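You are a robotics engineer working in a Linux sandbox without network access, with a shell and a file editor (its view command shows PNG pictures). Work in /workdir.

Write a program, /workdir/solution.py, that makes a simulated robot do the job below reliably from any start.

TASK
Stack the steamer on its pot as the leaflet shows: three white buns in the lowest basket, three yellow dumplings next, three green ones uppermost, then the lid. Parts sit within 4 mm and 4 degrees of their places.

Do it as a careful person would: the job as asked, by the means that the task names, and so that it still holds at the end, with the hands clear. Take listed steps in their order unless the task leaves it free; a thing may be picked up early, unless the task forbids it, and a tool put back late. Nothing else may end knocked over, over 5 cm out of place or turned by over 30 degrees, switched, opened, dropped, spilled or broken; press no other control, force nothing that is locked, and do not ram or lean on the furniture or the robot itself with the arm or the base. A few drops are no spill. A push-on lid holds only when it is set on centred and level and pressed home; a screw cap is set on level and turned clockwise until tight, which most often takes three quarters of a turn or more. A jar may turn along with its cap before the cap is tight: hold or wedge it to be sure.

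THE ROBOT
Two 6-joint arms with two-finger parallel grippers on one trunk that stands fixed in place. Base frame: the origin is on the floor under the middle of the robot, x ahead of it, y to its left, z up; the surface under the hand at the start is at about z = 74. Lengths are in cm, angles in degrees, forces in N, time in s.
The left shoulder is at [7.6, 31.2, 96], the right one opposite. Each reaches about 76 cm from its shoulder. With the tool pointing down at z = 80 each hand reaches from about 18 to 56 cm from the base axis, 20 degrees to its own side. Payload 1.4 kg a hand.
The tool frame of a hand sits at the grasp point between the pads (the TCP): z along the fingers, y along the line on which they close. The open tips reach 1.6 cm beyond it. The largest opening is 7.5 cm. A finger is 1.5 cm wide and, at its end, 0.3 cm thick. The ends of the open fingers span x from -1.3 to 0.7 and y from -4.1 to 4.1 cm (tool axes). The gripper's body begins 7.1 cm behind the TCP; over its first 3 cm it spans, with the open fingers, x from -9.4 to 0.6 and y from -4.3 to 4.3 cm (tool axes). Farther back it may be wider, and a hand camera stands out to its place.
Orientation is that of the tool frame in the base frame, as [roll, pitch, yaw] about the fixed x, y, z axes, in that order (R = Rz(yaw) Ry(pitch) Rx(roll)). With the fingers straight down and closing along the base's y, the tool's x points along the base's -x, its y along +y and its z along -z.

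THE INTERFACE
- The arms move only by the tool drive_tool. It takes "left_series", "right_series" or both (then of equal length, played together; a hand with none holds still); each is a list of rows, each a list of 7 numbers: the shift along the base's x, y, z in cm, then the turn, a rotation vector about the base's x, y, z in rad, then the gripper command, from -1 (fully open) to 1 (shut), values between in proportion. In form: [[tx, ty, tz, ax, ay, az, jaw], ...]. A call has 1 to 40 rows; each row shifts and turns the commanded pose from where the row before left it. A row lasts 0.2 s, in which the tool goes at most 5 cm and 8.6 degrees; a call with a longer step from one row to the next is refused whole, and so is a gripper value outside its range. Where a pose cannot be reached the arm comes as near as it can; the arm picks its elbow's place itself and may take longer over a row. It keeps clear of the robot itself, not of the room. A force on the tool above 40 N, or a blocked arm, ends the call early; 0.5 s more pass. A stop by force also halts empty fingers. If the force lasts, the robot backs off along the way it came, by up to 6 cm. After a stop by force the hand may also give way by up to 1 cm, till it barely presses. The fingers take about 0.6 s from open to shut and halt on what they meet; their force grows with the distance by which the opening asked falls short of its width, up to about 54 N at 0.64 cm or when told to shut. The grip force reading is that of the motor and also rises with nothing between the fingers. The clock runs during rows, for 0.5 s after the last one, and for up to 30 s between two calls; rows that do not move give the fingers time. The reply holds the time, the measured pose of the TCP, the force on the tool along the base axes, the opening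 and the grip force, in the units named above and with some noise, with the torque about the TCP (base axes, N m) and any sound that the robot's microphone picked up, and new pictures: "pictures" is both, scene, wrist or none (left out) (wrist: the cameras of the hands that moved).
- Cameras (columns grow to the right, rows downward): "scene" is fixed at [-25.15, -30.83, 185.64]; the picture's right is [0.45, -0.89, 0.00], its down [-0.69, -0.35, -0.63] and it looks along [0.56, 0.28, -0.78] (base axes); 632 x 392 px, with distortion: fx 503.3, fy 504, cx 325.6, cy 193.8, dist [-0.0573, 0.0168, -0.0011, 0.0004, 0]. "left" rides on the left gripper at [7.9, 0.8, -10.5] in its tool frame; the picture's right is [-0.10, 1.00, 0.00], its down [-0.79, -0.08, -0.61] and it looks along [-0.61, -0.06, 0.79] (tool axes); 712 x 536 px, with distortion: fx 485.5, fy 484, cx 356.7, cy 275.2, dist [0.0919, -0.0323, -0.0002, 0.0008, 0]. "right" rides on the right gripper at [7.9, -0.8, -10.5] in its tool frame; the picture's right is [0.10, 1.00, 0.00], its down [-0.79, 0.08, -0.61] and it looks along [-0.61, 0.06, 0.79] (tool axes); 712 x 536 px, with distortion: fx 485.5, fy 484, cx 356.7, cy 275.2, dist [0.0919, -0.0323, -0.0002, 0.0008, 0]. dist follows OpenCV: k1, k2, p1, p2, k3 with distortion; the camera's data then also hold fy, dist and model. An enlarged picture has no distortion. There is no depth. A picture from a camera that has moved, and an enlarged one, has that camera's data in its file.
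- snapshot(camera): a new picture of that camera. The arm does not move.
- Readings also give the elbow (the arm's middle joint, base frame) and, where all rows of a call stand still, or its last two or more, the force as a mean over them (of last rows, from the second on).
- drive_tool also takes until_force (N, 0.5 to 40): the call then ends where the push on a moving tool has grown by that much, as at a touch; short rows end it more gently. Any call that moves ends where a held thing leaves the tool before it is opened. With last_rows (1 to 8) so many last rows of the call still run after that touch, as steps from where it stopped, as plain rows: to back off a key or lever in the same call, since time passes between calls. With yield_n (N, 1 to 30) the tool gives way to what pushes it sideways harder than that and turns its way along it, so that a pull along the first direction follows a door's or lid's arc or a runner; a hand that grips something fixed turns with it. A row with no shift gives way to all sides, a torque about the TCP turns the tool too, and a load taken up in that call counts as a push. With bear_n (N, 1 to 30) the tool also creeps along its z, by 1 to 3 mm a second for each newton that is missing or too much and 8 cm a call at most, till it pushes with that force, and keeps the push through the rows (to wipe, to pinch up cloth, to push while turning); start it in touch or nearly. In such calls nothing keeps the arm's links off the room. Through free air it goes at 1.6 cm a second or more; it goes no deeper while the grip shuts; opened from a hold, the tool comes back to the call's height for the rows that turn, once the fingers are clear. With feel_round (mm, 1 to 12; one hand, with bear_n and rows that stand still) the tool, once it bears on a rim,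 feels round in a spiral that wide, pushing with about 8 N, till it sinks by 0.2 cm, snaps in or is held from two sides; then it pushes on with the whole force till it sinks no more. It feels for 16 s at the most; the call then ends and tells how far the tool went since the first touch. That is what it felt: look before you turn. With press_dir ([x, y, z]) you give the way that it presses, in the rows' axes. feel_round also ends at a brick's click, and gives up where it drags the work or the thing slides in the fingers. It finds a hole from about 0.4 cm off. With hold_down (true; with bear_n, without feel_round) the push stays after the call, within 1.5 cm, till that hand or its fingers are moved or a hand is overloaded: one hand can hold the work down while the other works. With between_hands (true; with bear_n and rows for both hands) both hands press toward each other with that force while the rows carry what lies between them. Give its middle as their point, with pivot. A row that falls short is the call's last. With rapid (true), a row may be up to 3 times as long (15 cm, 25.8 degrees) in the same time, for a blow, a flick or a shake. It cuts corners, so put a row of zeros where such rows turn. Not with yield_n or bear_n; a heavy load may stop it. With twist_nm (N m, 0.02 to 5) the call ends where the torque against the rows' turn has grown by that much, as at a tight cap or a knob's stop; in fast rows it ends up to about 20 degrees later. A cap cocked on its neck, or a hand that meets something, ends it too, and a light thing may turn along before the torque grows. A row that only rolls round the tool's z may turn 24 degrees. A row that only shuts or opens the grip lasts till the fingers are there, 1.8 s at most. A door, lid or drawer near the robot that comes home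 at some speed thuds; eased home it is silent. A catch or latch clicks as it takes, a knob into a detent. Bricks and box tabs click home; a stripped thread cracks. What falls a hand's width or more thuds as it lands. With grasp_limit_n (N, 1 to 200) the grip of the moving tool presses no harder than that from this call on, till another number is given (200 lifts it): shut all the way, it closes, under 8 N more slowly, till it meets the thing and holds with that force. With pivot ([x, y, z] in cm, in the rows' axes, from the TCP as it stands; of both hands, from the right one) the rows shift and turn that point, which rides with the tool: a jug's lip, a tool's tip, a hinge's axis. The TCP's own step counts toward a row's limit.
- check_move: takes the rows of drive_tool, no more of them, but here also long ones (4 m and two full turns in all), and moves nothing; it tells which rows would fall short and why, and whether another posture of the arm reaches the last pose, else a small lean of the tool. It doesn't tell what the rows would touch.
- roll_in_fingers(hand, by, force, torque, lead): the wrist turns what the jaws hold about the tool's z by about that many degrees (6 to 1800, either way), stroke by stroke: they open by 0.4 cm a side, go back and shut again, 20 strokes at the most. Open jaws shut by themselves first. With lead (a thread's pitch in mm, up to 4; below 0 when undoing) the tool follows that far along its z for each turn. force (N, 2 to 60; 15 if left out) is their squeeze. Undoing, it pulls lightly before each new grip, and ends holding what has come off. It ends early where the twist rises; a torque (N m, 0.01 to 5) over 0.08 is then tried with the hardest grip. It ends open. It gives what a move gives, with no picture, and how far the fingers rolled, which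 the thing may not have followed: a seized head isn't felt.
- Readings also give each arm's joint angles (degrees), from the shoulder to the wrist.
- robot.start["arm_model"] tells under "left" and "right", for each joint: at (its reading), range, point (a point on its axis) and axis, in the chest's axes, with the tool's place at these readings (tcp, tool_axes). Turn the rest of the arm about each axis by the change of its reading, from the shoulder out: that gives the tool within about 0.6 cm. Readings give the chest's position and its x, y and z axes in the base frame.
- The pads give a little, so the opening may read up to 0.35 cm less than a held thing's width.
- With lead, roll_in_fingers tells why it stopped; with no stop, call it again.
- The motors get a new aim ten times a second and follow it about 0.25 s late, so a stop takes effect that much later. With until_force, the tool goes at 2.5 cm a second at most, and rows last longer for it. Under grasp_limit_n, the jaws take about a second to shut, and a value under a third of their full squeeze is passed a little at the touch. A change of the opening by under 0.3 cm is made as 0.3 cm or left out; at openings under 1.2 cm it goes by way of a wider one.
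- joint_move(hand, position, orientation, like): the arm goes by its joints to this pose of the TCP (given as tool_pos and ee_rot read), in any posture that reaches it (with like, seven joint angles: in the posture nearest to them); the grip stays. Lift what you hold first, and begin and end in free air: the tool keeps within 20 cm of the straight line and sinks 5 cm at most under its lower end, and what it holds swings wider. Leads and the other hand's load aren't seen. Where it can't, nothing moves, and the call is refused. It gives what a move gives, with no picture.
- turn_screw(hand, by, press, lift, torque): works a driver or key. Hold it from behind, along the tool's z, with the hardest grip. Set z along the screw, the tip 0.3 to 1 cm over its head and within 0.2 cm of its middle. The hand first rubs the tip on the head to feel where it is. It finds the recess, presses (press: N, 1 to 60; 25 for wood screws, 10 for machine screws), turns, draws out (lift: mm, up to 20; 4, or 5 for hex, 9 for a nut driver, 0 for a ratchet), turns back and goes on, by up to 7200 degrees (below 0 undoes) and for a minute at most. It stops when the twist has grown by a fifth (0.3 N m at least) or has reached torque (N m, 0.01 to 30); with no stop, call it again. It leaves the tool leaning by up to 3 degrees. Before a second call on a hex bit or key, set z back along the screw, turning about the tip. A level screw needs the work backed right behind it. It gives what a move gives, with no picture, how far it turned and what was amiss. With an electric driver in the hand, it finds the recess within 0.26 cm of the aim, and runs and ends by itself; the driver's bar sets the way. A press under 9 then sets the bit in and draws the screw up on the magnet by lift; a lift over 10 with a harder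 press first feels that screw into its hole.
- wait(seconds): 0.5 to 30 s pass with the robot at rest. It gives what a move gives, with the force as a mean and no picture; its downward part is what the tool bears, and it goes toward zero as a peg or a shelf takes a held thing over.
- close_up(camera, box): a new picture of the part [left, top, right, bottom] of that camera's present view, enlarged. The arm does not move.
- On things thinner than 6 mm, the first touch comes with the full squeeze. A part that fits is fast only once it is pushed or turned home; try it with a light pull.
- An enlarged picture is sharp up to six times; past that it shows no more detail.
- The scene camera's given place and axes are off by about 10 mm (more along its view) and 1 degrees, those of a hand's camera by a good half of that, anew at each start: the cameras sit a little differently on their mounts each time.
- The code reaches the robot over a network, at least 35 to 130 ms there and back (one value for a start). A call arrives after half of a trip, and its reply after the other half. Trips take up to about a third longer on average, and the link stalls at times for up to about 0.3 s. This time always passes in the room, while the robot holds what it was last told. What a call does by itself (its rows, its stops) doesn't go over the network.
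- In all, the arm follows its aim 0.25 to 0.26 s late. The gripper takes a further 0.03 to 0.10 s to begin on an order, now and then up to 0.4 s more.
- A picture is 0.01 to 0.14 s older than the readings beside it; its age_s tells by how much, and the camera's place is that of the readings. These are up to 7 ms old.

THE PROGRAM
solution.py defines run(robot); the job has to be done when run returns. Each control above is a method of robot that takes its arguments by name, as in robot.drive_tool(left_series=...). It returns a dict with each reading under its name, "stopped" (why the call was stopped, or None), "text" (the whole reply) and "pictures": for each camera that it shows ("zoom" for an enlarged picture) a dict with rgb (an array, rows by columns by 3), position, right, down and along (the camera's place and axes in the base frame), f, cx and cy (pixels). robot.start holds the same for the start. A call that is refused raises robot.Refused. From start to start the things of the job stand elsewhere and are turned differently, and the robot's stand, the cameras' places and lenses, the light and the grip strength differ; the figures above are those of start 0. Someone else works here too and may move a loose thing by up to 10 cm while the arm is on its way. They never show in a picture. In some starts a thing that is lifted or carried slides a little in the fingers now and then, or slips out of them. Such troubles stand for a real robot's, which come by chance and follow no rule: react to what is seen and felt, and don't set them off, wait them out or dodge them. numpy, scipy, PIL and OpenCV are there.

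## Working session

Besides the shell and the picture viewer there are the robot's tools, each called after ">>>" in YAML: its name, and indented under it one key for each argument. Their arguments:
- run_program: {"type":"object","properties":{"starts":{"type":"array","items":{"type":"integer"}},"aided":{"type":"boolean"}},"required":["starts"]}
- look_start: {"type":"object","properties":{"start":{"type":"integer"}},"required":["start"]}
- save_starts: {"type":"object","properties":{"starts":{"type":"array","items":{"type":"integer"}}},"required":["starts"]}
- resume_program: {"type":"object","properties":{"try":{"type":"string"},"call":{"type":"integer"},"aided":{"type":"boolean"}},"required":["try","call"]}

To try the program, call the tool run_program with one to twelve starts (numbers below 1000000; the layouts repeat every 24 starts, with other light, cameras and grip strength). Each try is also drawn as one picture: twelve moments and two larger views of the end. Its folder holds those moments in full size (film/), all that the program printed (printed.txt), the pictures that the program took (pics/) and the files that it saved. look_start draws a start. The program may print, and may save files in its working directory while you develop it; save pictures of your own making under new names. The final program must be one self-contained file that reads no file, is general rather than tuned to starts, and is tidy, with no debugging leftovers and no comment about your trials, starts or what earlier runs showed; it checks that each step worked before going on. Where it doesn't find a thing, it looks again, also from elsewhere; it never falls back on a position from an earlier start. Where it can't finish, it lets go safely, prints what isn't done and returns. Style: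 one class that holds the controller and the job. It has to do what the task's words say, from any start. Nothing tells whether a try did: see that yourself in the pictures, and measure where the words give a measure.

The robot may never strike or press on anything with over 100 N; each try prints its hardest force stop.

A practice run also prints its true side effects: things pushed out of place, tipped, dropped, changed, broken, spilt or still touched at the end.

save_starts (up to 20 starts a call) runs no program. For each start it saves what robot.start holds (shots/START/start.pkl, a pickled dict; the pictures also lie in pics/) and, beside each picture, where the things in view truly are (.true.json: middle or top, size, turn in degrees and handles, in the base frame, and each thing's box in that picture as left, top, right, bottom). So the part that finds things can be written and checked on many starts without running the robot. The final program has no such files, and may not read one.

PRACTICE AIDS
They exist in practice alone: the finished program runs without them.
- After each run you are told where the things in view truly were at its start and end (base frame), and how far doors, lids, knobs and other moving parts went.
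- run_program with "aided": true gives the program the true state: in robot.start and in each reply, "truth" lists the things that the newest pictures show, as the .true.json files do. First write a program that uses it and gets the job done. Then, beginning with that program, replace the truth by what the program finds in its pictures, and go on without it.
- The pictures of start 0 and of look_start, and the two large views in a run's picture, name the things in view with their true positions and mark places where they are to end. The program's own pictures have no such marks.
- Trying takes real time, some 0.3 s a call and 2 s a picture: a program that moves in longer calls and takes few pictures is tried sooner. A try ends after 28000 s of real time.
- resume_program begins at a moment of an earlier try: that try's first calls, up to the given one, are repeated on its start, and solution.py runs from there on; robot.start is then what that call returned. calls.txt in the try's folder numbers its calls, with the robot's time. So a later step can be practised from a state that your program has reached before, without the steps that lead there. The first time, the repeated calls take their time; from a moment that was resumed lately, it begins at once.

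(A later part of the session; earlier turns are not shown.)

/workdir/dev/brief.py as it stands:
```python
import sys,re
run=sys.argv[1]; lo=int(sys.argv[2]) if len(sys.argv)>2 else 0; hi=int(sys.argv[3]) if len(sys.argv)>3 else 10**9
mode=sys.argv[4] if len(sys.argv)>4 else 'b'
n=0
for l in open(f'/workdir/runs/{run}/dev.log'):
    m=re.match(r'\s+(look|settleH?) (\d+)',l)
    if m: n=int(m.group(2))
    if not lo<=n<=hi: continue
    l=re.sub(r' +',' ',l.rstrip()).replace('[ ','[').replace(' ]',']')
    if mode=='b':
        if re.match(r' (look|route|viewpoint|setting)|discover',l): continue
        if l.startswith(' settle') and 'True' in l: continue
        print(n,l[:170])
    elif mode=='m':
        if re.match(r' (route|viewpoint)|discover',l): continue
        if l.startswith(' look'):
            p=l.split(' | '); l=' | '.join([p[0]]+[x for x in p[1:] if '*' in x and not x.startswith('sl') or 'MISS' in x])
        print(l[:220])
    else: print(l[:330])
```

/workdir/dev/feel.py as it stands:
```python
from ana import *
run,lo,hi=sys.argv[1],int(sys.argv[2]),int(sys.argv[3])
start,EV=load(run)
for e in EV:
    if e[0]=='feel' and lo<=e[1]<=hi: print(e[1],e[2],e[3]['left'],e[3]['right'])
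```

>>> run_program:
  starts: [64,65,66,67,68,69,70,71,72,73,74,75]
  aided: true

```text
start 64: the program ran to its end; ended at 1114 s after 537 calls; force stops 0; side effects: none; picture: runs/040_start64/film.png
truly, at the start (base frame, cm): steamer pot middle [63.3, 3.9, 77.0], turned -135.0 degrees; steamer basket middle [74.7, 39.1, 76.9], turned -137.0 degrees; pork bun middle [59.3, 23.1, 76.9], turned -94.0 degrees; pork bun middle [40.6, 12.6, 76.9], turned 106.0 degrees; pork bun middle [53.6, 17.2, 76.9], turned -14.0 degrees; steamer basket middle [79.4, 18.2, 76.9], turned -115.0 degrees; shumai dumpling middle [34.9, 6.7, 76.8], turned -174.0 degrees; shumai dumpling middle [57.7, 30.3, 76.8], turned -134.0 degrees; shumai dumpling middle [47.9, 11.3, 76.8], turned 66.0 degrees; steamer basket middle [47.2, -13.5, 76.9], turned -73.0 degrees; cabbage dumpling middle [52.0, 24.4, 76.8], turned -54.0 degrees; cabbage dumpling middle [42.2, 5.4, 76.8], turned 146.0 degrees; cabbage dumpling middle [46.3, 18.5, 76.8], turned 26.0 degrees; steamer lid middle [27.6, -7.6, 76.9], turned -133.0 degrees; dumpling board middle [48.6, 16.4, 74.6], turned -134.0 degrees
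truly, at the end (base frame, cm): steamer pot middle [63.3, 3.9, 77.0], turned -135.0 degrees; steamer basket middle [63.3, 4.0, 82.1], turned -135.0 degrees; steamer basket middle [63.3, 3.9, 87.1], turned -135.0 degrees; steamer basket middle [63.3, 3.9, 92.1], turned -135.0 degrees; steamer lid middle [63.2, 3.9, 97.1], turned 171.0 degrees; knurled nut middle [15.7, -44.0, 74.7], turned -135.0 degrees; knurled nut middle [20.5, -48.8, 74.7], turned -135.0 degrees; bearing block middle [16.3, -53.0, 75.6], turned -135.0 degrees; dough ramp middle [17.7, -62.2, 76.9], turned -135.0 degrees; side frame middle [5.1, -57.8, 78.4], turned -135.0 degrees; dumpling board middle [48.6, 16.4, 74.6], turned -134.0 degrees
calls 537 clock 1114.5 cpu 124

start 65: the program ran to its end; ended at 1279 s after 638 calls; force stops 0; side effects: none; picture: runs/040_start65/film.png
truly, at the start (base frame, cm): steamer pot middle [63.3, 3.9, 77.0], turned -135.0 degrees; steamer basket middle [74.7, 37.0, 76.9], turned -135.0 degrees; pork bun middle [61.9, 22.7, 76.9], turned -95.0 degrees; pork bun middle [43.0, 12.6, 76.9], turned 105.0 degrees; pork bun middle [56.1, 16.9, 76.9], turned -15.0 degrees; steamer basket middle [80.5, 18.4, 76.9], turned -121.0 degrees; shumai dumpling middle [37.2, 6.8, 76.8], turned -175.0 degrees; shumai dumpling middle [60.4, 30.0, 76.8], turned -135.0 degrees; shumai dumpling middle [50.3, 11.1, 76.8], turned 65.0 degrees; steamer basket middle [49.0, -12.2, 76.9], turned -95.0 degrees; cabbage dumpling middle [54.6, 24.2, 76.8], turned -55.0 degrees; cabbage dumpling middle [44.5, 5.3, 76.8], turned 145.0 degrees; cabbage dumpling middle [48.8, 18.4, 76.8], turned 25.0 degrees; steamer lid middle [27.7, -8.7, 76.9], turned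 -130.0 degrees; dumpling board middle [51.0, 16.2, 74.6], turned -135.0 degrees
truly, at the end (base frame, cm): steamer pot middle [63.3, 3.9, 77.0], turned -135.0 degrees; steamer basket middle [63.4, 3.9, 82.1], turned -135.0 degrees; steamer basket middle [63.3, 3.9, 87.1], turned -135.0 degrees; steamer basket middle [63.4, 4.0, 92.1], turned -135.0 degrees; steamer lid middle [63.4, 4.0, 97.1], turned 159.0 degrees; dumpling board middle [51.0, 16.2, 74.6], turned -135.0 degrees
calls 638 clock 1278.5 cpu 152

start 66: the program ran to its end; ended at 1210 s after 622 calls; force stops 0; side effects: none; picture: runs/040_start66/film.png
truly, at the start (base frame, cm): steamer pot middle [63.3, 3.9, 77.0], turned -135.0 degrees; steamer basket middle [76.7, 40.8, 76.9], turned -129.0 degrees; pork bun middle [62.6, 24.9, 76.9], turned -95.0 degrees; pork bun middle [43.8, 14.6, 76.9], turned 105.0 degrees; pork bun middle [56.9, 19.0, 76.9], turned -15.0 degrees; steamer basket middle [81.0, 18.9, 76.9], turned -114.0 degrees; shumai dumpling middle [38.1, 8.8, 76.8], turned -175.0 degrees; shumai dumpling middle [51.1, 13.2, 76.8], turned 65.0 degrees; steamer basket middle [49.0, -12.2, 76.9], turned -95.0 degrees; cabbage dumpling middle [55.3, 26.3, 76.8], turned -55.0 degrees; cabbage dumpling middle [45.4, 7.3, 76.8], turned 145.0 degrees; cabbage dumpling middle [49.6, 20.4, 76.8], turned 25.0 degrees; steamer lid middle [29.1, -6.8, 76.9], turned -136.0 degrees; dumpling board middle [51.8, 18.3, 74.6], turned -135.0 degrees
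truly, at the end (base frame, cm): steamer pot middle [63.3, 3.9, 77.0], turned -135.0 degrees; steamer basket middle [63.3, 4.0, 82.1], turned -135.0 degrees; steamer basket middle [63.4, 3.9, 87.1], turned -135.0 degrees; steamer basket middle [63.4, 3.8, 92.1], turned -136.0 degrees; steamer lid middle [63.4, 3.9, 97.1], turned -177.0 degrees; bearing block middle [11.5, -48.2, 75.6], turned -135.0 degrees; bearing block middle [16.3, -53.0, 75.6], turned -135.0 degrees; bridge bar middle [9.0, -54.0, 74.6], turned -135.0 degrees; dough ramp middle [17.7, -62.2, 76.9], turned -135.0 degrees; side frame middle [5.1, -57.8, 78.4], turned -135.0 degrees; dumpling board middle [51.8, 18.3, 74.6], turned -135.0 degrees
calls 622 clock 1210.4 cpu 138

start 67: the program ran to its end; ended at 1211 s after 598 calls; force stops 0; side effects: none; picture: runs/040_start67/film.png
truly, at the start (base frame, cm): steamer pot middle [63.3, 3.9, 77.0], turned -135.0 degrees; steamer basket middle [76.5, 39.5, 76.9], turned -132.0 degrees; pork bun middle [60.4, 23.7, 76.9], turned -93.0 degrees; pork bun middle [41.8, 13.1, 76.9], turned 107.0 degrees; pork bun middle [54.7, 17.8, 76.9], turned -13.0 degrees; steamer basket middle [79.4, 18.2, 76.9], turned -115.0 degrees; shumai dumpling middle [36.2, 7.1, 76.8], turned -173.0 degrees; shumai dumpling middle [58.7, 31.0, 76.8], turned -133.0 degrees; shumai dumpling middle [49.1, 11.8, 76.8], turned 67.0 degrees; steamer basket middle [47.1, -15.4, 76.9], turned -80.0 degrees; cabbage dumpling middle [53.0, 25.0, 76.8], turned -53.0 degrees; cabbage dumpling middle [43.5, 5.8, 76.8], turned 147.0 degrees; cabbage dumpling middle [47.4, 19.0, 76.8], turned 27.0 degrees; steamer lid middle [29.3, -5.5, 76.9], turned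 -138.0 degrees; dumpling board middle [49.7, 16.9, 74.6], turned -133.0 degrees
truly, at the end (base frame, cm): steamer pot middle [63.3, 3.9, 77.0], turned -135.0 degrees; steamer basket middle [63.3, 3.9, 82.1], turned -135.0 degrees; steamer basket middle [63.4, 3.9, 87.1], turned -136.0 degrees; steamer basket middle [63.4, 4.0, 92.1], turned -135.0 degrees; steamer lid middle [63.4, 4.0, 97.1], turned -42.0 degrees; knurled nut middle [20.5, -48.8, 74.7], turned -135.0 degrees; dough ramp middle [17.7, -62.2, 76.9], turned -135.0 degrees; dumpling board middle [49.8, 16.9, 74.6], turned -133.0 degrees
calls 598 clock 1210.6 cpu 135

start 68: the program ran to its end; ended at 1046 s after 529 calls; force stops 0; side effects: st jade1 broken; picture: runs/040_start68/film.png
truly, at the start (base frame, cm): steamer pot middle [63.3, 3.9, 77.0], turned -135.0 degrees; steamer basket middle [75.8, 40.8, 76.9], turned -139.0 degrees; pork bun middle [60.3, 22.5, 76.9], turned -96.0 degrees; pork bun middle [41.3, 12.7, 76.9], turned 104.0 degrees; pork bun middle [54.5, 16.8, 76.9], turned -16.0 degrees; steamer basket middle [80.7, 15.4, 76.9], turned -138.0 degrees; shumai dumpling middle [35.4, 7.0, 76.8], turned -176.0 degrees; shumai dumpling middle [59.0, 29.8, 76.8], turned -136.0 degrees; shumai dumpling middle [48.6, 11.1, 76.8], turned 64.0 degrees; steamer basket middle [47.8, -14.7, 76.9], turned -107.0 degrees; cabbage dumpling middle [53.1, 24.1, 76.8], turned -56.0 degrees; cabbage dumpling middle [42.7, 5.4, 76.8], turned 144.0 degrees; cabbage dumpling middle [47.2, 18.4, 76.8], turned 24.0 degrees; steamer lid middle [30.0, -6.6, 76.9], turned -135.0 degrees; dumpling board middle [49.4, 16.2, 74.6], turned -136.0 degrees
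truly, at the end (base frame, cm): steamer pot middle [63.3, 3.9, 77.0], turned -135.0 degrees; steamer basket middle [63.4, 3.9, 82.1], turned -135.0 degrees; steamer basket middle [63.3, 3.9, 87.1], turned -136.0 degrees; steamer basket middle [63.2, 3.8, 92.1], turned -136.0 degrees; steamer lid middle [63.2, 3.9, 97.1], turned -24.0 degrees; bridge bar middle [9.0, -54.0, 74.6], turned -135.0 degrees; dough ramp middle [17.7, -62.2, 76.9], turned -135.0 degrees; side frame middle [5.1, -57.8, 78.4], turned -135.0 degrees; dumpling board middle [49.8, 15.7, 74.6], turned -136.0 degrees
calls 529 clock 1045.5 cpu 120

start 69: the program ran to its end; ended at 1063 s after 535 calls; force stops 0; side effects: none; picture: runs/040_start69/film.png
truly, at the start (base frame, cm): steamer pot middle [63.3, 3.9, 77.0], turned -135.0 degrees; steamer basket middle [72.7, 38.1, 76.9], turned -136.0 degrees; pork bun middle [61.9, 23.1, 76.9], turned -95.0 degrees; pork bun middle [43.0, 13.1, 76.9], turned 105.0 degrees; pork bun middle [56.1, 17.3, 76.9], turned -15.0 degrees; steamer basket middle [79.5, 20.3, 76.9], turned -137.0 degrees; shumai dumpling middle [37.2, 7.3, 76.8], turned -175.0 degrees; shumai dumpling middle [60.5, 30.4, 76.8], turned -135.0 degrees; shumai dumpling middle [50.3, 11.6, 76.8], turned 65.0 degrees; steamer basket middle [49.0, -12.2, 76.9], turned -95.0 degrees; cabbage dumpling middle [54.6, 24.6, 76.8], turned -55.0 degrees; cabbage dumpling middle [44.5, 5.8, 76.8], turned 145.0 degrees; cabbage dumpling middle [48.8, 18.9, 76.8], turned 25.0 degrees; steamer lid middle [27.9, -7.6, 76.9], turned -142.0 degrees; knurled nut middle [15.7, -44.0, 74.7], turned -135.0 degrees; dumpling board middle [51.0, 16.7, 74.6], turned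 -135.0 degrees
truly, at the end (base frame, cm): steamer pot middle [63.3, 3.9, 77.0], turned -135.0 degrees; steamer basket middle [63.3, 3.9, 82.1], turned -135.0 degrees; steamer basket middle [63.4, 4.1, 87.1], turned -134.0 degrees; steamer basket middle [63.3, 4.1, 92.1], turned -136.0 degrees; steamer lid middle [63.4, 4.0, 97.1], turned 146.0 degrees; knurled nut middle [15.7, -44.0, 74.7], turned -135.0 degrees; knurled nut middle [20.5, -48.8, 74.7], turned -135.0 degrees; bearing block middle [16.3, -53.0, 75.6], turned -135.0 degrees; dough ramp middle [17.7, -62.2, 76.9], turned -135.0 degrees; side frame middle [5.1, -57.8, 78.4], turned -135.0 degrees; dumpling board middle [51.0, 16.7, 74.6], turned -136.0 degrees
calls 535 clock 1063.3 cpu 119

start 70: the program ran to its end; ended at 1036 s after 524 calls; force stops 0; side effects: none; picture: runs/040_start70/film.png
truly, at the start (base frame, cm): steamer pot middle [63.3, 3.9, 77.0], turned -135.0 degrees; steamer basket middle [74.3, 39.0, 76.9], turned -129.0 degrees; pork bun middle [60.2, 22.0, 76.9], turned -95.0 degrees; pork bun middle [41.3, 11.8, 76.9], turned 105.0 degrees; pork bun middle [54.4, 16.2, 76.9], turned -15.0 degrees; steamer basket middle [78.5, 19.1, 76.9], turned -135.0 degrees; shumai dumpling middle [35.5, 6.0, 76.8], turned -175.0 degrees; shumai dumpling middle [58.7, 29.3, 76.8], turned -135.0 degrees; shumai dumpling middle [48.6, 10.4, 76.8], turned 65.0 degrees; steamer basket middle [48.8, -15.3, 76.9], turned -82.0 degrees; cabbage dumpling middle [52.9, 23.5, 76.8], turned -55.0 degrees; cabbage dumpling middle [42.8, 4.6, 76.8], turned 145.0 degrees; cabbage dumpling middle [47.1, 17.7, 76.8], turned 25.0 degrees; steamer lid middle [28.5,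 -6.3, 76.9], turned -138.0 degrees; dumpling board middle [49.3, 15.5, 74.6], turned -135.0 degrees
truly, at the end (base frame, cm): steamer pot middle [63.3, 3.9, 77.0], turned -135.0 degrees; steamer basket middle [63.4, 4.0, 82.1], turned -135.0 degrees; steamer basket middle [63.5, 4.0, 87.1], turned -135.0 degrees; steamer basket middle [63.3, 3.9, 92.1], turned -136.0 degrees; steamer lid middle [63.3, 3.9, 97.1], turned 179.0 degrees; dumpling board middle [49.4, 15.4, 74.6], turned -135.0 degrees
calls 524 clock 1036.1 cpu 119

start 71: the program ran to its end; ended at 1299 s after 655 calls; force stops 0; side effects: st bun1 broken; picture: runs/040_start71/film.png
truly, at the start (base frame, cm): steamer pot middle [63.3, 3.9, 77.0], turned -135.0 degrees; steamer basket middle [75.6, 41.6, 76.9], turned -135.0 degrees; pork bun middle [61.2, 23.4, 76.9], turned -96.0 degrees; pork bun middle [42.1, 13.7, 76.9], turned 104.0 degrees; pork bun middle [55.3, 17.7, 76.9], turned -16.0 degrees; steamer basket middle [79.4, 18.2, 76.9], turned -115.0 degrees; shumai dumpling middle [36.2, 8.0, 76.8], turned -176.0 degrees; shumai dumpling middle [59.9, 30.7, 76.8], turned -136.0 degrees; shumai dumpling middle [49.4, 12.1, 76.8], turned 64.0 degrees; steamer basket middle [49.0, -12.2, 76.9], turned -95.0 degrees; cabbage dumpling middle [53.9, 25.1, 76.8], turned -56.0 degrees; cabbage dumpling middle [43.5, 6.4, 76.8], turned 144.0 degrees; cabbage dumpling middle [48.0, 19.4, 76.8], turned 24.0 degrees; steamer lid middle [26.8, -8.9, 76.9], turned -139.0 degrees; dumpling board middle [50.2, 17.1, 74.6], turned -136.0 degrees
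truly, at the end (base frame, cm): steamer pot middle [63.3, 3.9, 77.0], turned -135.0 degrees; steamer basket middle [63.3, 4.0, 82.1], turned -136.0 degrees; steamer basket middle [63.2, 3.9, 87.1], turned -135.0 degrees; steamer basket middle [63.2, 4.0, 92.1], turned -135.0 degrees; steamer lid middle [63.3, 4.0, 97.1], turned 160.0 degrees; dumpling board middle [50.5, 16.9, 74.6], turned -135.0 degrees
calls 655 clock 1298.7 cpu 133

start 72: the program ran to its end; ended at 1481 s after 758 calls; force stops 0; side effects: none; picture: runs/040_start72/film.png
truly, at the start (base frame, cm): steamer pot middle [63.3, 3.9, 77.0], turned -135.0 degrees; steamer basket middle [71.9, 37.6, 76.9], turned -135.0 degrees; pork bun middle [60.1, 21.7, 76.9], turned -96.0 degrees; pork bun middle [41.0, 12.0, 76.9], turned 104.0 degrees; pork bun middle [54.2, 16.0, 76.9], turned -16.0 degrees; steamer basket middle [80.5, 16.2, 76.9], turned -124.0 degrees; shumai dumpling middle [35.1, 6.3, 76.8], turned -176.0 degrees; shumai dumpling middle [58.8, 29.0, 76.8], turned -136.0 degrees; shumai dumpling middle [48.2, 10.3, 76.8], turned 64.0 degrees; steamer basket middle [46.4, -15.9, 76.9], turned -70.0 degrees; cabbage dumpling middle [52.8, 23.3, 76.8], turned -56.0 degrees; cabbage dumpling middle [42.3, 4.7, 76.8], turned 144.0 degrees; cabbage dumpling middle [46.9, 17.6, 76.8], turned 24.0 degrees; steamer lid middle [27.6, -7.6, 76.9], turned -133.0 degrees; dumpling board middle [49.1, 15.4, 74.6], turned -136.0 degrees; knurled nut middle [15.7, -44.0, 74.7], turned -135.0 degrees
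truly, at the end (base frame, cm): steamer pot middle [63.3, 3.9, 77.0], turned -135.0 degrees; steamer basket middle [63.3, 4.0, 82.1], turned -135.0 degrees; steamer basket middle [63.5, 4.0, 87.1], turned -135.0 degrees; steamer basket middle [63.3, 3.9, 92.1], turned -135.0 degrees; steamer lid middle [63.2, 4.0, 97.1], turned -24.0 degrees; knurled nut middle [15.7, -44.0, 74.7], turned -135.0 degrees; knurled nut middle [20.5, -48.8, 74.7], turned -135.0 degrees; bearing block middle [16.3, -53.0, 75.6], turned -135.0 degrees; dough ramp middle [17.7, -62.2, 76.9], turned -135.0 degrees; side frame middle [5.1, -57.8, 78.4], turned -135.0 degrees; dumpling board middle [49.1, 15.4, 74.6], turned -136.0 degrees
calls 758 clock 1481.1 cpu 189

start 73: the program ran to its end; ended at 1144 s after 605 calls; force stops 0; side effects: none; picture: runs/040_start73/film.png
truly, at the start (base frame, cm): steamer pot middle [63.3, 3.9, 77.0], turned -135.0 degrees; steamer basket middle [73.8, 38.1, 76.9], turned -141.0 degrees; pork bun middle [61.4, 23.5, 76.9], turned -98.0 degrees; pork bun middle [42.0, 14.3, 76.9], turned 102.0 degrees; pork bun middle [55.3, 18.0, 76.9], turned -18.0 degrees; steamer basket middle [80.6, 16.4, 76.9], turned -136.0 degrees; shumai dumpling middle [36.0, 8.7, 76.8], turned -178.0 degrees; shumai dumpling middle [60.2, 30.9, 76.8], turned -138.0 degrees; shumai dumpling middle [49.3, 12.5, 76.8], turned 62.0 degrees; steamer basket middle [49.0, -12.2, 76.9], turned -95.0 degrees; cabbage dumpling middle [54.2, 25.3, 76.8], turned -58.0 degrees; cabbage dumpling middle [43.2, 6.9, 76.8], turned 142.0 degrees; cabbage dumpling middle [48.1, 19.8, 76.8], turned 22.0 degrees; steamer lid middle [30.2, -7.6, 76.9], turned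 -135.0 degrees; dumpling board middle [50.2, 17.5, 74.6], turned -138.0 degrees
truly, at the end (base frame, cm): steamer pot middle [63.3, 3.9, 77.0], turned -135.0 degrees; steamer basket middle [63.2, 4.0, 82.1], turned -135.0 degrees; steamer basket middle [63.2, 4.0, 92.1], turned -135.0 degrees; steamer basket middle [63.3, 4.0, 87.1], turned -135.0 degrees; steamer lid middle [63.3, 4.0, 97.1], turned 179.0 degrees; dumpling board middle [50.4, 17.3, 74.6], turned -137.0 degrees
calls 605 clock 1144.4 cpu 129

start 74: the program ran to its end; ended at 1194 s after 584 calls; force stops 0; side effects: none; picture: runs/040_start74/film.png
truly, at the start (base frame, cm): steamer pot middle [63.3, 3.9, 77.0], turned -135.0 degrees; steamer basket middle [74.3, 38.6, 76.9], turned -136.0 degrees; pork bun middle [61.6, 23.4, 76.9], turned -96.0 degrees; pork bun middle [42.5, 13.8, 76.9], turned 104.0 degrees; pork bun middle [55.7, 17.8, 76.9], turned -16.0 degrees; steamer basket middle [80.1, 15.5, 76.9], turned -135.0 degrees; shumai dumpling middle [36.6, 8.2, 76.8], turned -176.0 degrees; shumai dumpling middle [60.3, 30.8, 76.8], turned -136.0 degrees; shumai dumpling middle [49.8, 12.1, 76.8], turned 64.0 degrees; steamer basket middle [47.8, -14.8, 76.9], turned -96.0 degrees; cabbage dumpling middle [54.4, 25.1, 76.8], turned -56.0 degrees; cabbage dumpling middle [43.8, 6.5, 76.8], turned 144.0 degrees; cabbage dumpling middle [48.5, 19.5, 76.8], turned 24.0 degrees; steamer lid middle [29.3, -7.3, 76.9], turned -129.0 degrees; dumpling board middle [50.6, 17.2, 74.6], turned -136.0 degrees
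truly, at the end (base frame, cm): steamer pot middle [63.3, 3.9, 77.0], turned -135.0 degrees; steamer basket middle [63.3, 3.9, 82.1], turned -135.0 degrees; steamer basket middle [63.2, 3.9, 87.1], turned -135.0 degrees; steamer basket middle [63.3, 3.9, 92.1], turned -135.0 degrees; steamer lid middle [63.3, 3.9, 97.1], turned -12.0 degrees; knurled nut middle [15.7, -44.0, 74.7], turned -135.0 degrees; bearing block middle [16.3, -53.0, 75.6], turned -135.0 degrees; bridge bar middle [9.0, -54.0, 74.6], turned -135.0 degrees; side frame middle [5.1, -57.8, 78.4], turned -135.0 degrees; dumpling board middle [50.7, 17.2, 74.6], turned -137.0 degrees
calls 584 clock 1193.8 cpu 127

start 75: the program ran to its end; ended at 1204 s after 602 calls; force stops 0; side effects: none; picture: runs/040_start75/film.png
truly, at the start (base frame, cm): steamer pot middle [63.3, 3.9, 77.0], turned -135.0 degrees; steamer basket middle [75.1, 40.1, 76.9], turned -137.0 degrees; pork bun middle [61.9, 22.7, 76.9], turned -95.0 degrees; pork bun middle [43.0, 12.6, 76.9], turned 105.0 degrees; pork bun middle [56.1, 16.9, 76.9], turned -15.0 degrees; steamer basket middle [79.0, 20.0, 76.9], turned -138.0 degrees; shumai dumpling middle [37.2, 6.8, 76.8], turned -175.0 degrees; shumai dumpling middle [60.4, 30.0, 76.8], turned -135.0 degrees; shumai dumpling middle [50.3, 11.1, 76.8], turned 65.0 degrees; steamer basket middle [46.4, -16.3, 76.9], turned -82.0 degrees; cabbage dumpling middle [54.6, 24.2, 76.8], turned -55.0 degrees; cabbage dumpling middle [44.5, 5.3, 76.8], turned 145.0 degrees; cabbage dumpling middle [48.8, 18.4, 76.8], turned 25.0 degrees; steamer lid middle [26.2, -9.6, 76.9], turned -131.0 degrees; dumpling board middle [51.0, 16.2, 74.6], turned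 -135.0 degrees
truly, at the end (base frame, cm): steamer pot middle [63.3, 3.9, 77.0], turned -135.0 degrees; steamer basket middle [63.4, 3.8, 82.1], turned -136.0 degrees; steamer basket middle [63.2, 4.0, 87.1], turned -135.0 degrees; steamer basket middle [63.3, 4.0, 92.1], turned -136.0 degrees; steamer lid middle [63.1, 3.9, 97.1], turned 171.0 degrees; knurled nut middle [15.7, -44.0, 74.7], turned -135.0 degrees; knurled nut middle [20.5, -48.8, 74.7], turned -135.0 degrees; bearing block middle [16.3, -53.0, 75.6], turned -135.0 degrees; dough ramp middle [17.7, -62.2, 76.9], turned -135.0 degrees; side frame middle [5.1, -57.8, 78.4], turned -135.0 degrees; dumpling board middle [50.8, 16.5, 74.6], turned -136.0 degrees
calls 602 clock 1204.3 cpu 144
```

```bash
cd /workdir/dev; python ana.py 040; for d in ../runs/040_*; do echo "${d: -2} $(grep closed $d/dev.log | awk '{printf "%s%s ", substr($2,1,2), $3}') | $(grep -E 'Setback|Stopped|Not in|EVENT' $d/dev.log | cut -c1-70 | tr '\n' ';')"; done; grep -c "down?" ../runs/040_*/dev.log | cut -d: -f2 | tr '\n' ' '
```

```text
64   B0.10 b(-0.08,+0.08)  b(+0.06,+0.27)  b(+0.03,+0.04)  B0.00 s(-0.08,-0.12)  s(-0.04,+0.07)  s(+0.03,+0.04)  B0.00 g(+0.02,-0.02)  g(-0.14,-0.03)  g(-0.07,-0.06) 
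65   B0.10 b(+0.12,+0.08)  b(-0.04,-0.13)  b(-0.07,-0.06)  B0.00 s(+0.12,+0.08)  s(-0.04,+0.07)  s(+0.03,+0.14)  B0.14 g(+0.22,+0.18)  g(+0.16,+0.17)  g(+0.13,+0.14) 
66   B0.10 b(+0.02,+0.08)  b(-0.04,+0.07)  b(-0.07,+0.04)  B0.10 s(+0.12,+0.08)  s(+0.06,-0.03)  s(+0.03,+0.04)  B0.14 g(+0.12,-0.22)  g(-0.04,-0.13)  g(+0.13,-0.06) 
67   B0.00 b(-0.08,-0.02)  b(-0.04,-0.13)  b(-0.07,-0.06)  B0.10 s(-0.08,-0.02)  s(+0.06,-0.03)  s(+0.13,+0.14)  B0.14 g(+0.22,+0.18)  g(+0.06,-0.03)  g(+0.13,+0.04) 
68   B0.10 b(+0.22,+0.08)  b(+0.06,+0.07)  b(-0.07,+0.04)  B0.00 s(+0.02,-0.12)  s(+0.16,-0.03)  s(+0.03,+0.14)  B0.14 g(+0.02,+0.08)  g(-0.04,+0.07)  g(-0.17,+0.14) 
69   B0.00 b(+0.22,-0.12)  b(-0.04,-0.03)  b(+0.03,-0.06)  B0.22 s(+0.02,-0.02)  s(-0.04,+0.07)  s(+0.03,+0.14)  B0.20 g(+0.02,+0.18)  g(+0.16,+0.17)  g(-0.07,+0.14) 
70   B0.14 b(+0.12,-0.02)  b(+0.06,+0.07)  b(+0.03,+0.04)  B0.22 s(+0.22,-0.02)  s(-0.04,-0.03)  s(+0.13,+0.04)  B0.00 g(+0.02,+0.08)  g(+0.06,+0.17)  g(-0.07,-0.06) 
71   B0.10 b(+0.12,+0.08)  b(-0.04,-0.03)  b(+0.03,+0.04)  B0.10 s(-0.08,-0.12)  s(+0.06,-0.13)  s(-0.27,+0.14)  B0.14 g(-0.08,-0.02)  g(+0.06,-0.13)  g(-0.07,+0.04) 
72   B0.10 b(-0.08,+0.18)  b(+0.06,+0.17)  b(-0.17,+0.14)  B0.22 s(+0.12,+0.08)  s(-0.04,+0.27)  s(+0.13,+0.24)  B0.00 g(-0.08,-0.02)  g(+0.06,+0.17)  g(-0.07,+0.14) 
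73   B0.14 b(+0.02,+0.08)  b(-0.04,-0.13)  b(-0.07,+0.04)  B0.10 s(-0.08,+0.08)  s(+0.16,-0.13)  s(-0.07,+0.14)  B0.14 g(-0.18,+0.08)  g(+0.06,+0.17)  g(-0.07,+0.14) 
74   B0.00 b(-0.18,-0.02)  b(+0.06,+0.07)  b(-0.07,-0.16)  B0.10 s(-0.08,-0.02)  s(-0.24,+0.17)  s(-0.07,+0.14)  B0.00 g(+0.12,-0.02)  g(-0.04,-0.03)  g(+0.13,-0.16) 
75   B0.14 b(+0.12,+0.08)  b(+0.26,-0.03)  b(-0.07,+0.04)  B0.14 s(-0.18,-0.02)  s(+0.06,-0.03)  s(-0.07,+0.14)  B0.10 g(+0.02,+0.08)  g(+0.06,+0.17)  g(+0.13,+0.04) 
64 ba0.57 bu4.05 bu4.05 bu4.14 ba0.62 sh3.12 sh2.93 sh2.97 ba0.57 gr3.63 gr3.45 gr3.37 li2.27  | 
65 ba0.64 bu3.8 bu4.14 bu4.04 bu3.98 ba0.54 sh2.93 sh2.98 sh2.95 ba0.62 gr3.46 gr3.34 gr3.58 gr3.42 li2.3  | EVENT 134 stopped in row 9 (right hand): the held thing left the tool;;Setback: the bun slipped out of the right hand.;EVENT 511 stopped in row 8 (left hand): the held thing left the tool; ;Setback: the green slipped out of the left hand.;
66 ba0.67 bu4.05 bu4.05 bu4.2 bu3.97 ba0.61 sh3.02 sh3.11 sh2.98 ba0.63 gr3.44 gr3.23 gr3.44 gr3.4 li2.29  | EVENT 442 stopped in row 9 (left hand): the held thing left the tool; ;Setback: the green slipped out of the left hand.;
67 ba0.65 bu4.0 bu4.05 bu4.15 ba0.65 sh3.02 sh2.98 sh2.95 sh3.02 sh3.05 ba0.6 gr3.42 gr3.58 gr3.38 li2.33  | 
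68 ba0.62 bu3.74 bu4.09 bu4.15 ba0.58 sh2.92 sh2.9 sh2.97 ba0.64 gr3.43 gr3.67 gr3.46 li2.29  | 
69 ba0.62 bu4.01 bu4.05 bu4.05 ba0.6 sh2.92 sh3.11 sh2.97 ba0.63 gr3.34 gr3.26 gr3.39 li2.28  | 
70 ba0.66 bu3.89 bu4.06 bu4.06 ba0.63 sh2.94 sh3.07 sh3.04 ba0.66 gr3.46 gr3.0 gr3.6 li2.24  | 
71 ba0.62 bu4.02 bu3.79 bu3.4 bu3.95 ba0.67 sh3.14 sh2.93 sh3.02 ba0.62 ba0.62 gr3.56 gr3.46 gr3.36 li2.3  | Setback: the basket cannot be set down as it is held.;Setback: a green is no longer where it was.;
72 ba0.6 bu4.05 bu3.95 bu4.1 bu3.98 bu4.2 bu4.05 ba0.57 sh3.08 sh3.02 sh3.1 sh3.1 ba0.65 gr3.58 gr3.45 gr3.52 li2.25  | EVENT 104 stopped in row 11 (left hand): the held thing left the tool;;Setback: the bun slipped out of the left hand.;Setback: a stray bun had to go back to the board first.;Setback: a bun is no longer where it was.;
73 ba0.6 bu4.0 bu4.05 bu4.0 ba0.53 sh3.04 sh2.9 sh3.17 ba0.57 gr3.5 gr3.63 gr3.56 li2.3  | Setback: a green is no longer where it was.;
74 ba0.63 bu3.92 bu3.88 bu4.06 bu4.09 ba0.59 sh3.01 sh2.97 sh3.04 ba0.63 gr3.46 gr3.5 gr3.43 li2.24  | 
75 ba0.58 bu3.81 bu4.06 bu4.15 ba0.49 sh2.96 sh3.13 sh3.15 sh2.98 ba0.58 gr3.21 gr3.42 gr3.55 li2.28  | Setback: a shumai is no longer where it was.;
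9 9 10 11 9 9 9 10 11 9 10 10 
```

```bash
cd /workdir/dev && python brief.py 040_start68 365 500 m | cut -c1-190; python feel.py 040_start68 375 480 | tr -d '(),' | cut -c1-70 | awk '{print}' | head -100
```

```text
 look 366 r t725 1
 look 370 l t728 1
reviewed basket [0.11 0.02 0.27 0.01] [2]
The basket is 1.0 mm and 0.2 degrees off its place.
plan green [52. 24.8 75.2] left 1.47 6.3 tilt 54.0 incline 0.0 lean 0.0 heads 18.0 -15.0
 look 377 l t746 1
 settle 379 True 2 [-0.13 0.44 -0.11 0.61 0.43 0.15] -> [0.12 0.15 0.18 0.47 -0.42 -0.19]
 look 382 l t752 1
 settleH 383 True 1 [0.29 -0.13 0. -0.11 -0.35 -0.23] -> [0.11 0.01 -0. 0.22 0.18 0.01]
 settle 385 True 2 [-0.2 0.09 -0.76 0.46 1.13 0.01] -> [0.08 0.01 0.11 -0.04 0.41 -0.2]
closed green 3.43 [0.18 0.05 0.16 -0.37 0.16 -0.28]
 look 388 l t764 1 | gr* 0.92/1 e[-0.38 -0.27 -0.05] tl0/0
 setting merit 0.72 [0. 0. 0. 0. 0. -81.] held [1.08 -0.01 1.7 19.84 -124.24 -10.6]
 look 393 l t776 2 | gr* 0.88/0 e[0.03 -0.1 0.16] tl6/6
 look 395 r t778 2 | gr* 1.00/1 e[-0.02 0.01 0.11] tl7/6
 setting merit 0.84 [0. 0. 0. 0. 0. -81.] held [1.12 -0.02 1.71 19.82 -124.96 -10.76]
 settle 396 True 1 [0.18 0.15 -1.04 0.79 1.39 -0.23] -> [0.03 -0.16 0.1 0.54 0.47 -0.31]
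 settleH 399 True 2 [0.02 -0.17 -0. -0.07 -0.03 -0.] -> [0.03 -0.02 0. -0.05 0.03 0.11]
 gap 0.42 drop 0.00
 settleH 399 True 0 [0.03 -0.02 0. -0.05 0.03 0.11] -> [0.03 -0.02 0. -0.05 0.03 0.11]
 settle 400 True 0 [0. -0.02 0.03 -0.03 0.04 0.09] -> [0. -0.02 0.03 -0.03 0.04 0.09]
down? [-0. 0.02 -0.03 0.03 -0.04 -0.09]
 release 401 [0.34 0.39 0.39] 4.93
plan green [46.2 19. 75.2] left 0.0 5.4 tilt 54.0 incline 6.0 lean 0.0 heads 24.0 21.0
plan green [41.9 6. 75.2] left 0.01 5.4 tilt 54.0 incline 6.0 lean 0.0 heads 12.0 21.0
 look 409 l t814 1
 settle 410 True 1 [-0.42 0.09 -0.47 0.3 0.02 0.15] -> [-0.08 0.08 -0.27 -0.33 -0.63 0.51]
 look 413 l t819 1
 settleH 415 True 2 [0.29 -0.13 0. -0.47 -0.16 0.24] -> [-0.05 -0.02 0. 0.37 0.39 0.15]
 settle 416 True 1 [-0.36 0.33 -1.04 1.44 1.39 0.17] -> [0.04 -0.13 0.12 0.03 0.06 0.13]
closed green 3.67 [0.05 -0.13 0.12 0.04 0.04 0.13]
 look 419 l t831 1 | gr* 0.81/0 e[-0.04 -0.26 -0.08] tl1/0
 look 422 l t835 1 | gr* 0.80/7 e[-0. -0.28 -0.09] tl2/3
 setting merit 0.22 [0. 0. 0.55 5.77 -2.04 -38.96] held [1.24 -0.16 1.69 4.51 -124.91 -10.74]
 look 426 l t846 2 | gr* 0.56/1 e[0.09 0.05 0.19] tl6/9
 look 428 r t847 3 | gr* 0.60/2 e[-0.02 0.07 0.13] tl7/9
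 setting merit 0.27 [0. 0. 0.55 5.73 -2.2 -41.96] held [1.32 -0.15 1.7 4.33 -125.46 -11.06]
 settle 429 True 1 [0.07 0.2 -1.05 0.94 1.33 -2.82] -> [-0.13 -0.02 0.22 0.12 -0.36 -1.55]
 settleH 430 True 0 [-0.02 -0. 0. -0.08 -0.03 -0.03] -> [-0.02 -0. 0. -0.08 -0.03 -0.03]
 gap 0.58 drop 0.55
 settleH 430 True 0 [-0.02 -0. 0. -0.08 -0.03 -0.03] -> [-0.02 -0. 0. -0.08 -0.03 -0.03]
 settle 431 True 0 [-0.02 0.02 -0.21 0.02 0.13 -0.03] -> [-0.02 0.02 -0.21 0.02 0.13 -0.03]
down? [0.02 -0.02 0.21 -0.02 -0.13 0.03]
 release 432 [0.42 0.57 0.67] 4.9
plan green [46.2 19. 75.2] left -0.24 6.3 tilt 36.0 incline -9.0 lean 0.0 heads 36.0 -21.0
 look 440 l t878 1
 settle 440 True 0 [-0.22 0.18 -0.46 -0.54 0.53 0.64] -> [-0.22 0.18 -0.46 -0.54 0.53 0.64]
 look 443 l t881 1
 settleH 444 True 1 [0.38 -0.24 0. -0.53 -0.23 -0.07] -> [-0.01 0.06 0. 0.24 0.62 0.11]
 settle 446 True 2 [-0.49 0.27 -1.15 0.87 2.14 0.12] -> [-0.02 0.06 -0.09 1.03 0.39 0.07]
closed green 3.46 [0.57 -0.18 0.14 0.51 -1.19 0.21]
 look 449 l t893 1 | gr* 0.88/0 e[-0.12 -0.19 -0.17] tl0/1
 setting merit -0.44 [0. 0. 0.8 -0. -0. -99.] held [0.74 0.19 2.03 63.54 -131.07 -8.04]
 look 454 l t906 4 | gr* 0.84/0 e[0.17 -0.05 -0.09] tl11/11
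 look 456 r t907 4 | gr* 1.00/2 e[0.15 0. -0.05] tl12/11
 setting merit -0.38 [0. 0. 0.95 -7.11 -0.37 -113.88] held [0.72 0.2 2. 63.67 -132.03 -8.83]
 look 460 l t912 4 | gr* 0.88/0 e[0.18 -0.12 -0.07] tl13/13
 look 462 r t914 4 | gr* 0.95/2 e[0.17 -0.07 -0.06] tl14/13
 setting merit -0.36 [0. 0. 0.95 -7.03 -0.55 -110.88] held [0.73 0.21 1.98 63.68 -132.85 -9.81]
 settle 463 True 1 [-0.05 -0.05 -0.6 0.78 0.93 2.55] -> [0.01 -0.02 -0.1 0.33 0.2 0.86]
 settleH 468 True 4 [-0.09 0.09 -0. 1.42 2.34 -0.13] -> [0.02 -0.05 0. 0.99 1.96 -0.29]
 gap 0.30 drop 0.80
 settleH 468 True 0 [0.03 -0.06 0. 0.93 1.82 -0.29] -> [0.03 -0.06 0. 0.93 1.82 -0.29]
 settle 471 True 2 [0.02 -0.05 0.28 0.88 1.66 -0.28] -> [-0.04 -0.09 0.14 2.68 1.08 0.32]
down? [0.04 0.09 -0.14 -2.68 -1.08 -0.32]
 release 472 [-0.04 0.05 0.13] 4.46
 look 478 l t946 4
 look 482 r t951 4
reviewed green [0.13 0.01 0.3 0.] [2, 2, 2]
reviewed green [0.07 0.05 0.1 0.] [2, 2, 2]
reviewed green [0.17 0. 0.04 0.] [2, 2, 2]
The green is 1.3 mm and 0.3 degrees off its place.
The green is 0.9 mm and 0.1 degrees off its place.
The green is 1.7 mm and 0.0 degrees off its place.
plan lid [29.4 -6.2 74.] left 2.55 5.0 tilt 51.0 incline 0.0 lean 0.0 heads -138.0 -27.0
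 look 490 l t970 1
 settle 491 True 1 [-0.25 -0.02 -0.06 -0.16 -0.15 -0.42] -> [0.22 -0.05 -0.06 -0.73 -0.78 0.02]
 look 494 l t975 1
 settleH 495 True 1 [0.38 -0.37 0. -0.26 -0.99 -0.02] -> [-0.01 -0.05 0. 0.59 0.11 0.02]
 settle 496 True 1 [-0.24 0.17 -0.82 1.36 0.97 0.04] -> [0.11 -0.07 0.06 0.12 0.32 0.35]
closed lid 2.29 [0.05 -0.01 0.07 0.27 0.49 0.35]
 setting merit 1.47 [0. 0. 0. 0. 0. 66.] held [4.03 -0.05 4.25 -138.57 -52.35 65.55]
375 745.0 6.27 0.0 -0.7 0.2 4.0 7.5 0.1 -2.6 0.7 -0.7
376 746.1 6.27 0.0 0.0 -0.1 3.7 7.5 0.0 -0.9 0.5 -0.4
378 747.8 6.27 0.1 0.4 -0.9 -0.4 7.5 0.1 -1.0 0.0 -1.1
379 749.0 6.27 0.1 -1.3 0.7 -1.0 7.5 0.1 -1.0 1.2 -2.2
380 751.1 6.27 0.1 -6.2 0.7 3.9 7.5 0.1 -0.6 0.3 -1.1
381 752.2 6.27 0.1 -6.0 0.6 3.9 7.5 0.2 0.6 1.1 -1.2
383 753.9 6.27 0.1 -4.2 0.1 3.5 7.5 0.1 0.1 0.7 -1.2
384 755.6 6.27 0.0 -3.2 -0.2 3.6 7.5 0.1 -0.1 0.5 -0.8
385 757.0 6.27 0.1 -1.7 1.6 -0.8 7.5 0.1 -1.0 0.3 -0.8
386 762.9 3.43 2.1 -0.1 0.8 -0.7 7.5 0.2 -0.5 0.3 -0.6
387 764.0 3.43 2.3 -1.0 1.2 -0.2 7.5 0.0 -1.0 -0.1 -0.2
389 766.7 3.43 2.4 5.3 -1.1 -4.2 7.5 0.0 -0.6 0.4 0.2
391 775.1 3.43 2.3 13.9 -6.9 2.0 7.5 0.0 2.9 0.0 0.9
392 776.2 3.43 2.6 12.2 -6.6 0.3 7.5 0.1 1.4 0.7 1.8
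394 777.7 3.43 3.0 11.0 -6.1 1.4 7.5 0.0 1.4 -0.1 1.1
396 780.3 3.43 2.3 -4.7 2.8 -0.6 7.5 0.1 1.8 0.8 0.7
397 783.3 3.42 2.4 -14.6 8.4 -2.3 7.5 0.1 2.0 0.6 -0.3
398 784.5 3.43 2.4 -4.0 2.6 -2.1 7.5 0.0 2.0 0.9 0.0
399 785.8 3.43 2.4 -6.3 4.3 -2.1 7.5 0.1 1.3 -0.2 0.5
400 788.5 3.42 2.4 -11.9 7.7 -1.2 7.5 0.0 2.2 0.4 0.0
401 790.9 4.93 0.0 -0.8 -0.2 0.2 7.5 0.0 1.3 -0.3 0.4
402 795.1 4.93 0.0 0.5 0.1 -3.8 7.5 0.1 1.9 0.7 0.4
404 806.4 4.93 0.0 0.9 -0.4 -3.2 7.5 0.2 0.7 0.7 -0.5
405 807.8 5.43 0.1 2.1 -0.8 -1.6 7.5 0.1 0.6 -0.3 -0.9
407 812.7 5.43 0.2 1.8 0.4 3.7 7.5 0.1 -0.2 1.8 -1.0
408 814.0 5.43 0.1 0.5 0.8 4.0 7.5 0.0 1.1 0.8 -0.6
410 815.9 5.43 0.1 1.3 1.5 -1.8 7.5 0.0 0.3 0.1 0.2
411 818.1 5.43 0.0 -3.3 6.0 3.4 7.5 0.0 0.9 0.9 0.2
412 819.2 5.43 0.0 -3.1 5.0 3.1 7.5 0.2 0.7 0.7 -0.6
414 821.0 5.43 0.0 -1.6 -0.7 0.5 7.5 0.0 0.5 0.6 0.0
415 822.4 5.43 0.1 -0.6 2.5 0.6 7.5 0.0 -0.1 0.5 -0.3
416 824.2 5.43 0.0 -2.5 3.6 2.6 7.5 0.2 1.2 0.4 -1.0
417 829.7 3.67 1.0 -2.0 1.2 3.5 7.5 0.1 -0.2 0.2 -0.8
418 830.8 3.67 1.2 -1.6 1.8 2.8 7.5 0.0 0.8 0.0 -0.1
420 834.3 2.67 5.5 4.6 -3.0 -4.7 7.5 0.1 0.2 0.6 -0.3
421 835.4 2.69 6.4 3.8 -4.1 -3.6 7.5 0.1 0.0 0.9 0.1
424 844.5 2.69 6.1 4.2 -3.4 1.8 7.5 0.0 -0.5 0.4 0.7
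425 845.6 2.69 6.4 4.1 -3.4 1.5 7.5 0.1 1.2 0.9 -0.3
427 847.1 2.69 6.3 3.6 -3.1 1.9 7.5 0.1 0.6 0.3 -0.4
429 851.9 2.69 5.8 -11.4 7.1 -3.6 7.5 0.0 1.4 1.0 0.4
430 854.9 2.69 5.8 -1.4 -0.3 1.7 7.5 0.2 1.4 0.1 -0.2
431 857.6 2.69 5.9 -2.7 1.0 2.1 7.5 0.1 1.2 -0.4 -0.3
432 859.1 4.9 0.1 -8.3 4.5 0.4 7.5 0.1 1.4 0.5 -0.5
433 863.4 4.9 0.1 4.5 -1.2 -2.4 7.5 0.0 0.6 -0.3 0.2
435 869.8 4.9 0.0 2.6 -0.8 -2.3 7.5 0.1 -5.9 -1.1 -2.2
436 871.3 6.29 0.1 6.4 -4.0 -0.5 7.5 0.0 -5.7 -1.2 -2.1
438 876.3 6.29 0.0 0.9 -2.4 3.2 7.5 0.1 -5.8 -0.5 -1.3
439 877.5 6.29 0.2 0.8 -1.7 2.3 7.5 0.1 -6.0 0.3 -1.2
441 880.1 6.29 0.0 -5.1 1.6 2.2 7.5 0.1 -5.0 -1.1 -1.5
442 881.3 6.29 0.1 -5.8 2.5 3.3 7.5 0.1 -5.9 -1.0 -0.8
444 882.9 6.29 0.0 -0.9 -1.0 0.8 7.5 0.0 -4.9 0.2 -0.7
445 884.8 6.29 0.0 -3.0 -0.5 2.8 7.5 0.0 -4.8 -0.9 -2.1
446 886.2 6.29 0.1 1.0 -0.5 -0.6 7.5 0.1 -4.0 -0.6 -1.2
447 892.0 3.46 3.3 -0.1 -0.6 0.1 7.5 0.1 -4.1 0.1 -0.6
448 893.2 3.46 3.6 -0.6 -0.7 0.4 7.5 0.0 -3.8 -0.4 -1.6
450 895.9 3.46 2.7 6.4 -3.5 -3.6 7.5 0.0 -4.0 -0.3 -0.9
452 904.4 3.46 2.6 -3.8 2.4 -3.1 7.5 0.0 -2.6 -0.6 -1.7
453 905.6 3.46 2.8 -4.3 1.5 -2.6 7.5 0.1 -3.2 -1.8 -0.7
455 907.1 3.46 2.5 -3.6 1.8 -2.7 7.5 0.0 -2.0 -0.8 -0.6
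458 910.8 3.46 3.4 7.8 -3.2 4.0 7.5 0.1 -2.3 -0.9 -0.7
459 912.0 3.46 2.8 5.7 -3.5 3.4 7.5 0.0 -2.8 0.1 -0.7
461 913.5 3.46 2.5 6.2 -3.7 2.3 7.5 0.1 -2.9 -0.9 -1.4
463 916.6 3.46 2.6 -6.8 4.4 -1.7 7.5 0.0 -2.8 -1.0 0.9
464 919.7 3.46 3.1 -14.0 6.9 -3.9 7.5 0.1 -2.0 -0.9 -0.9
465 920.9 3.46 2.8 -7.2 3.2 -4.7 7.5 0.1 -2.8 -0.4 0.4
466 922.2 3.46 3.2 7.3 -2.8 1.6 7.5 0.0 -2.2 -0.4 -0.1
467 923.6 3.46 2.6 3.7 -1.5 0.7 7.5 0.1 -2.0 -1.0 -1.2
468 924.9 3.46 3.3 6.1 -2.9 0.2 7.5 0.1 -1.3 -1.0 -0.1
469 927.5 3.46 2.6 -12.6 6.7 -2.8 7.5 0.1 -3.4 -0.1 0.0
470 929.0 3.46 2.1 -1.7 0.2 -0.2 7.5 0.1 -1.3 0.5 -0.1
471 930.4 3.46 2.9 -8.5 2.7 -3.3 7.5 0.1 -2.3 -1.0 -0.4
472 931.9 4.46 0.0 2.7 -2.7 0.3 7.5 0.1 -2.0 -0.3 0.5
473 936.4 4.46 0.0 8.7 -4.7 1.6 7.5 0.1 -1.4 -0.3 -0.2
475 942.5 4.46 0.1 -6.8 1.8 -4.3 7.5 0.1 -1.3 -0.9 -0.3
476 944.4 7.46 0.1 0.8 -0.2 0.5 7.5 0.0 -1.7 -0.3 -0.1
477 945.5 7.46 0.0 0.6 -0.1 0.3 7.5 0.1 -1.4 -0.9 0.0
480 949.5 7.46 0.1 1.7 -0.2 0.8 7.5 0.1 0.1 -0.3 -1.1
```

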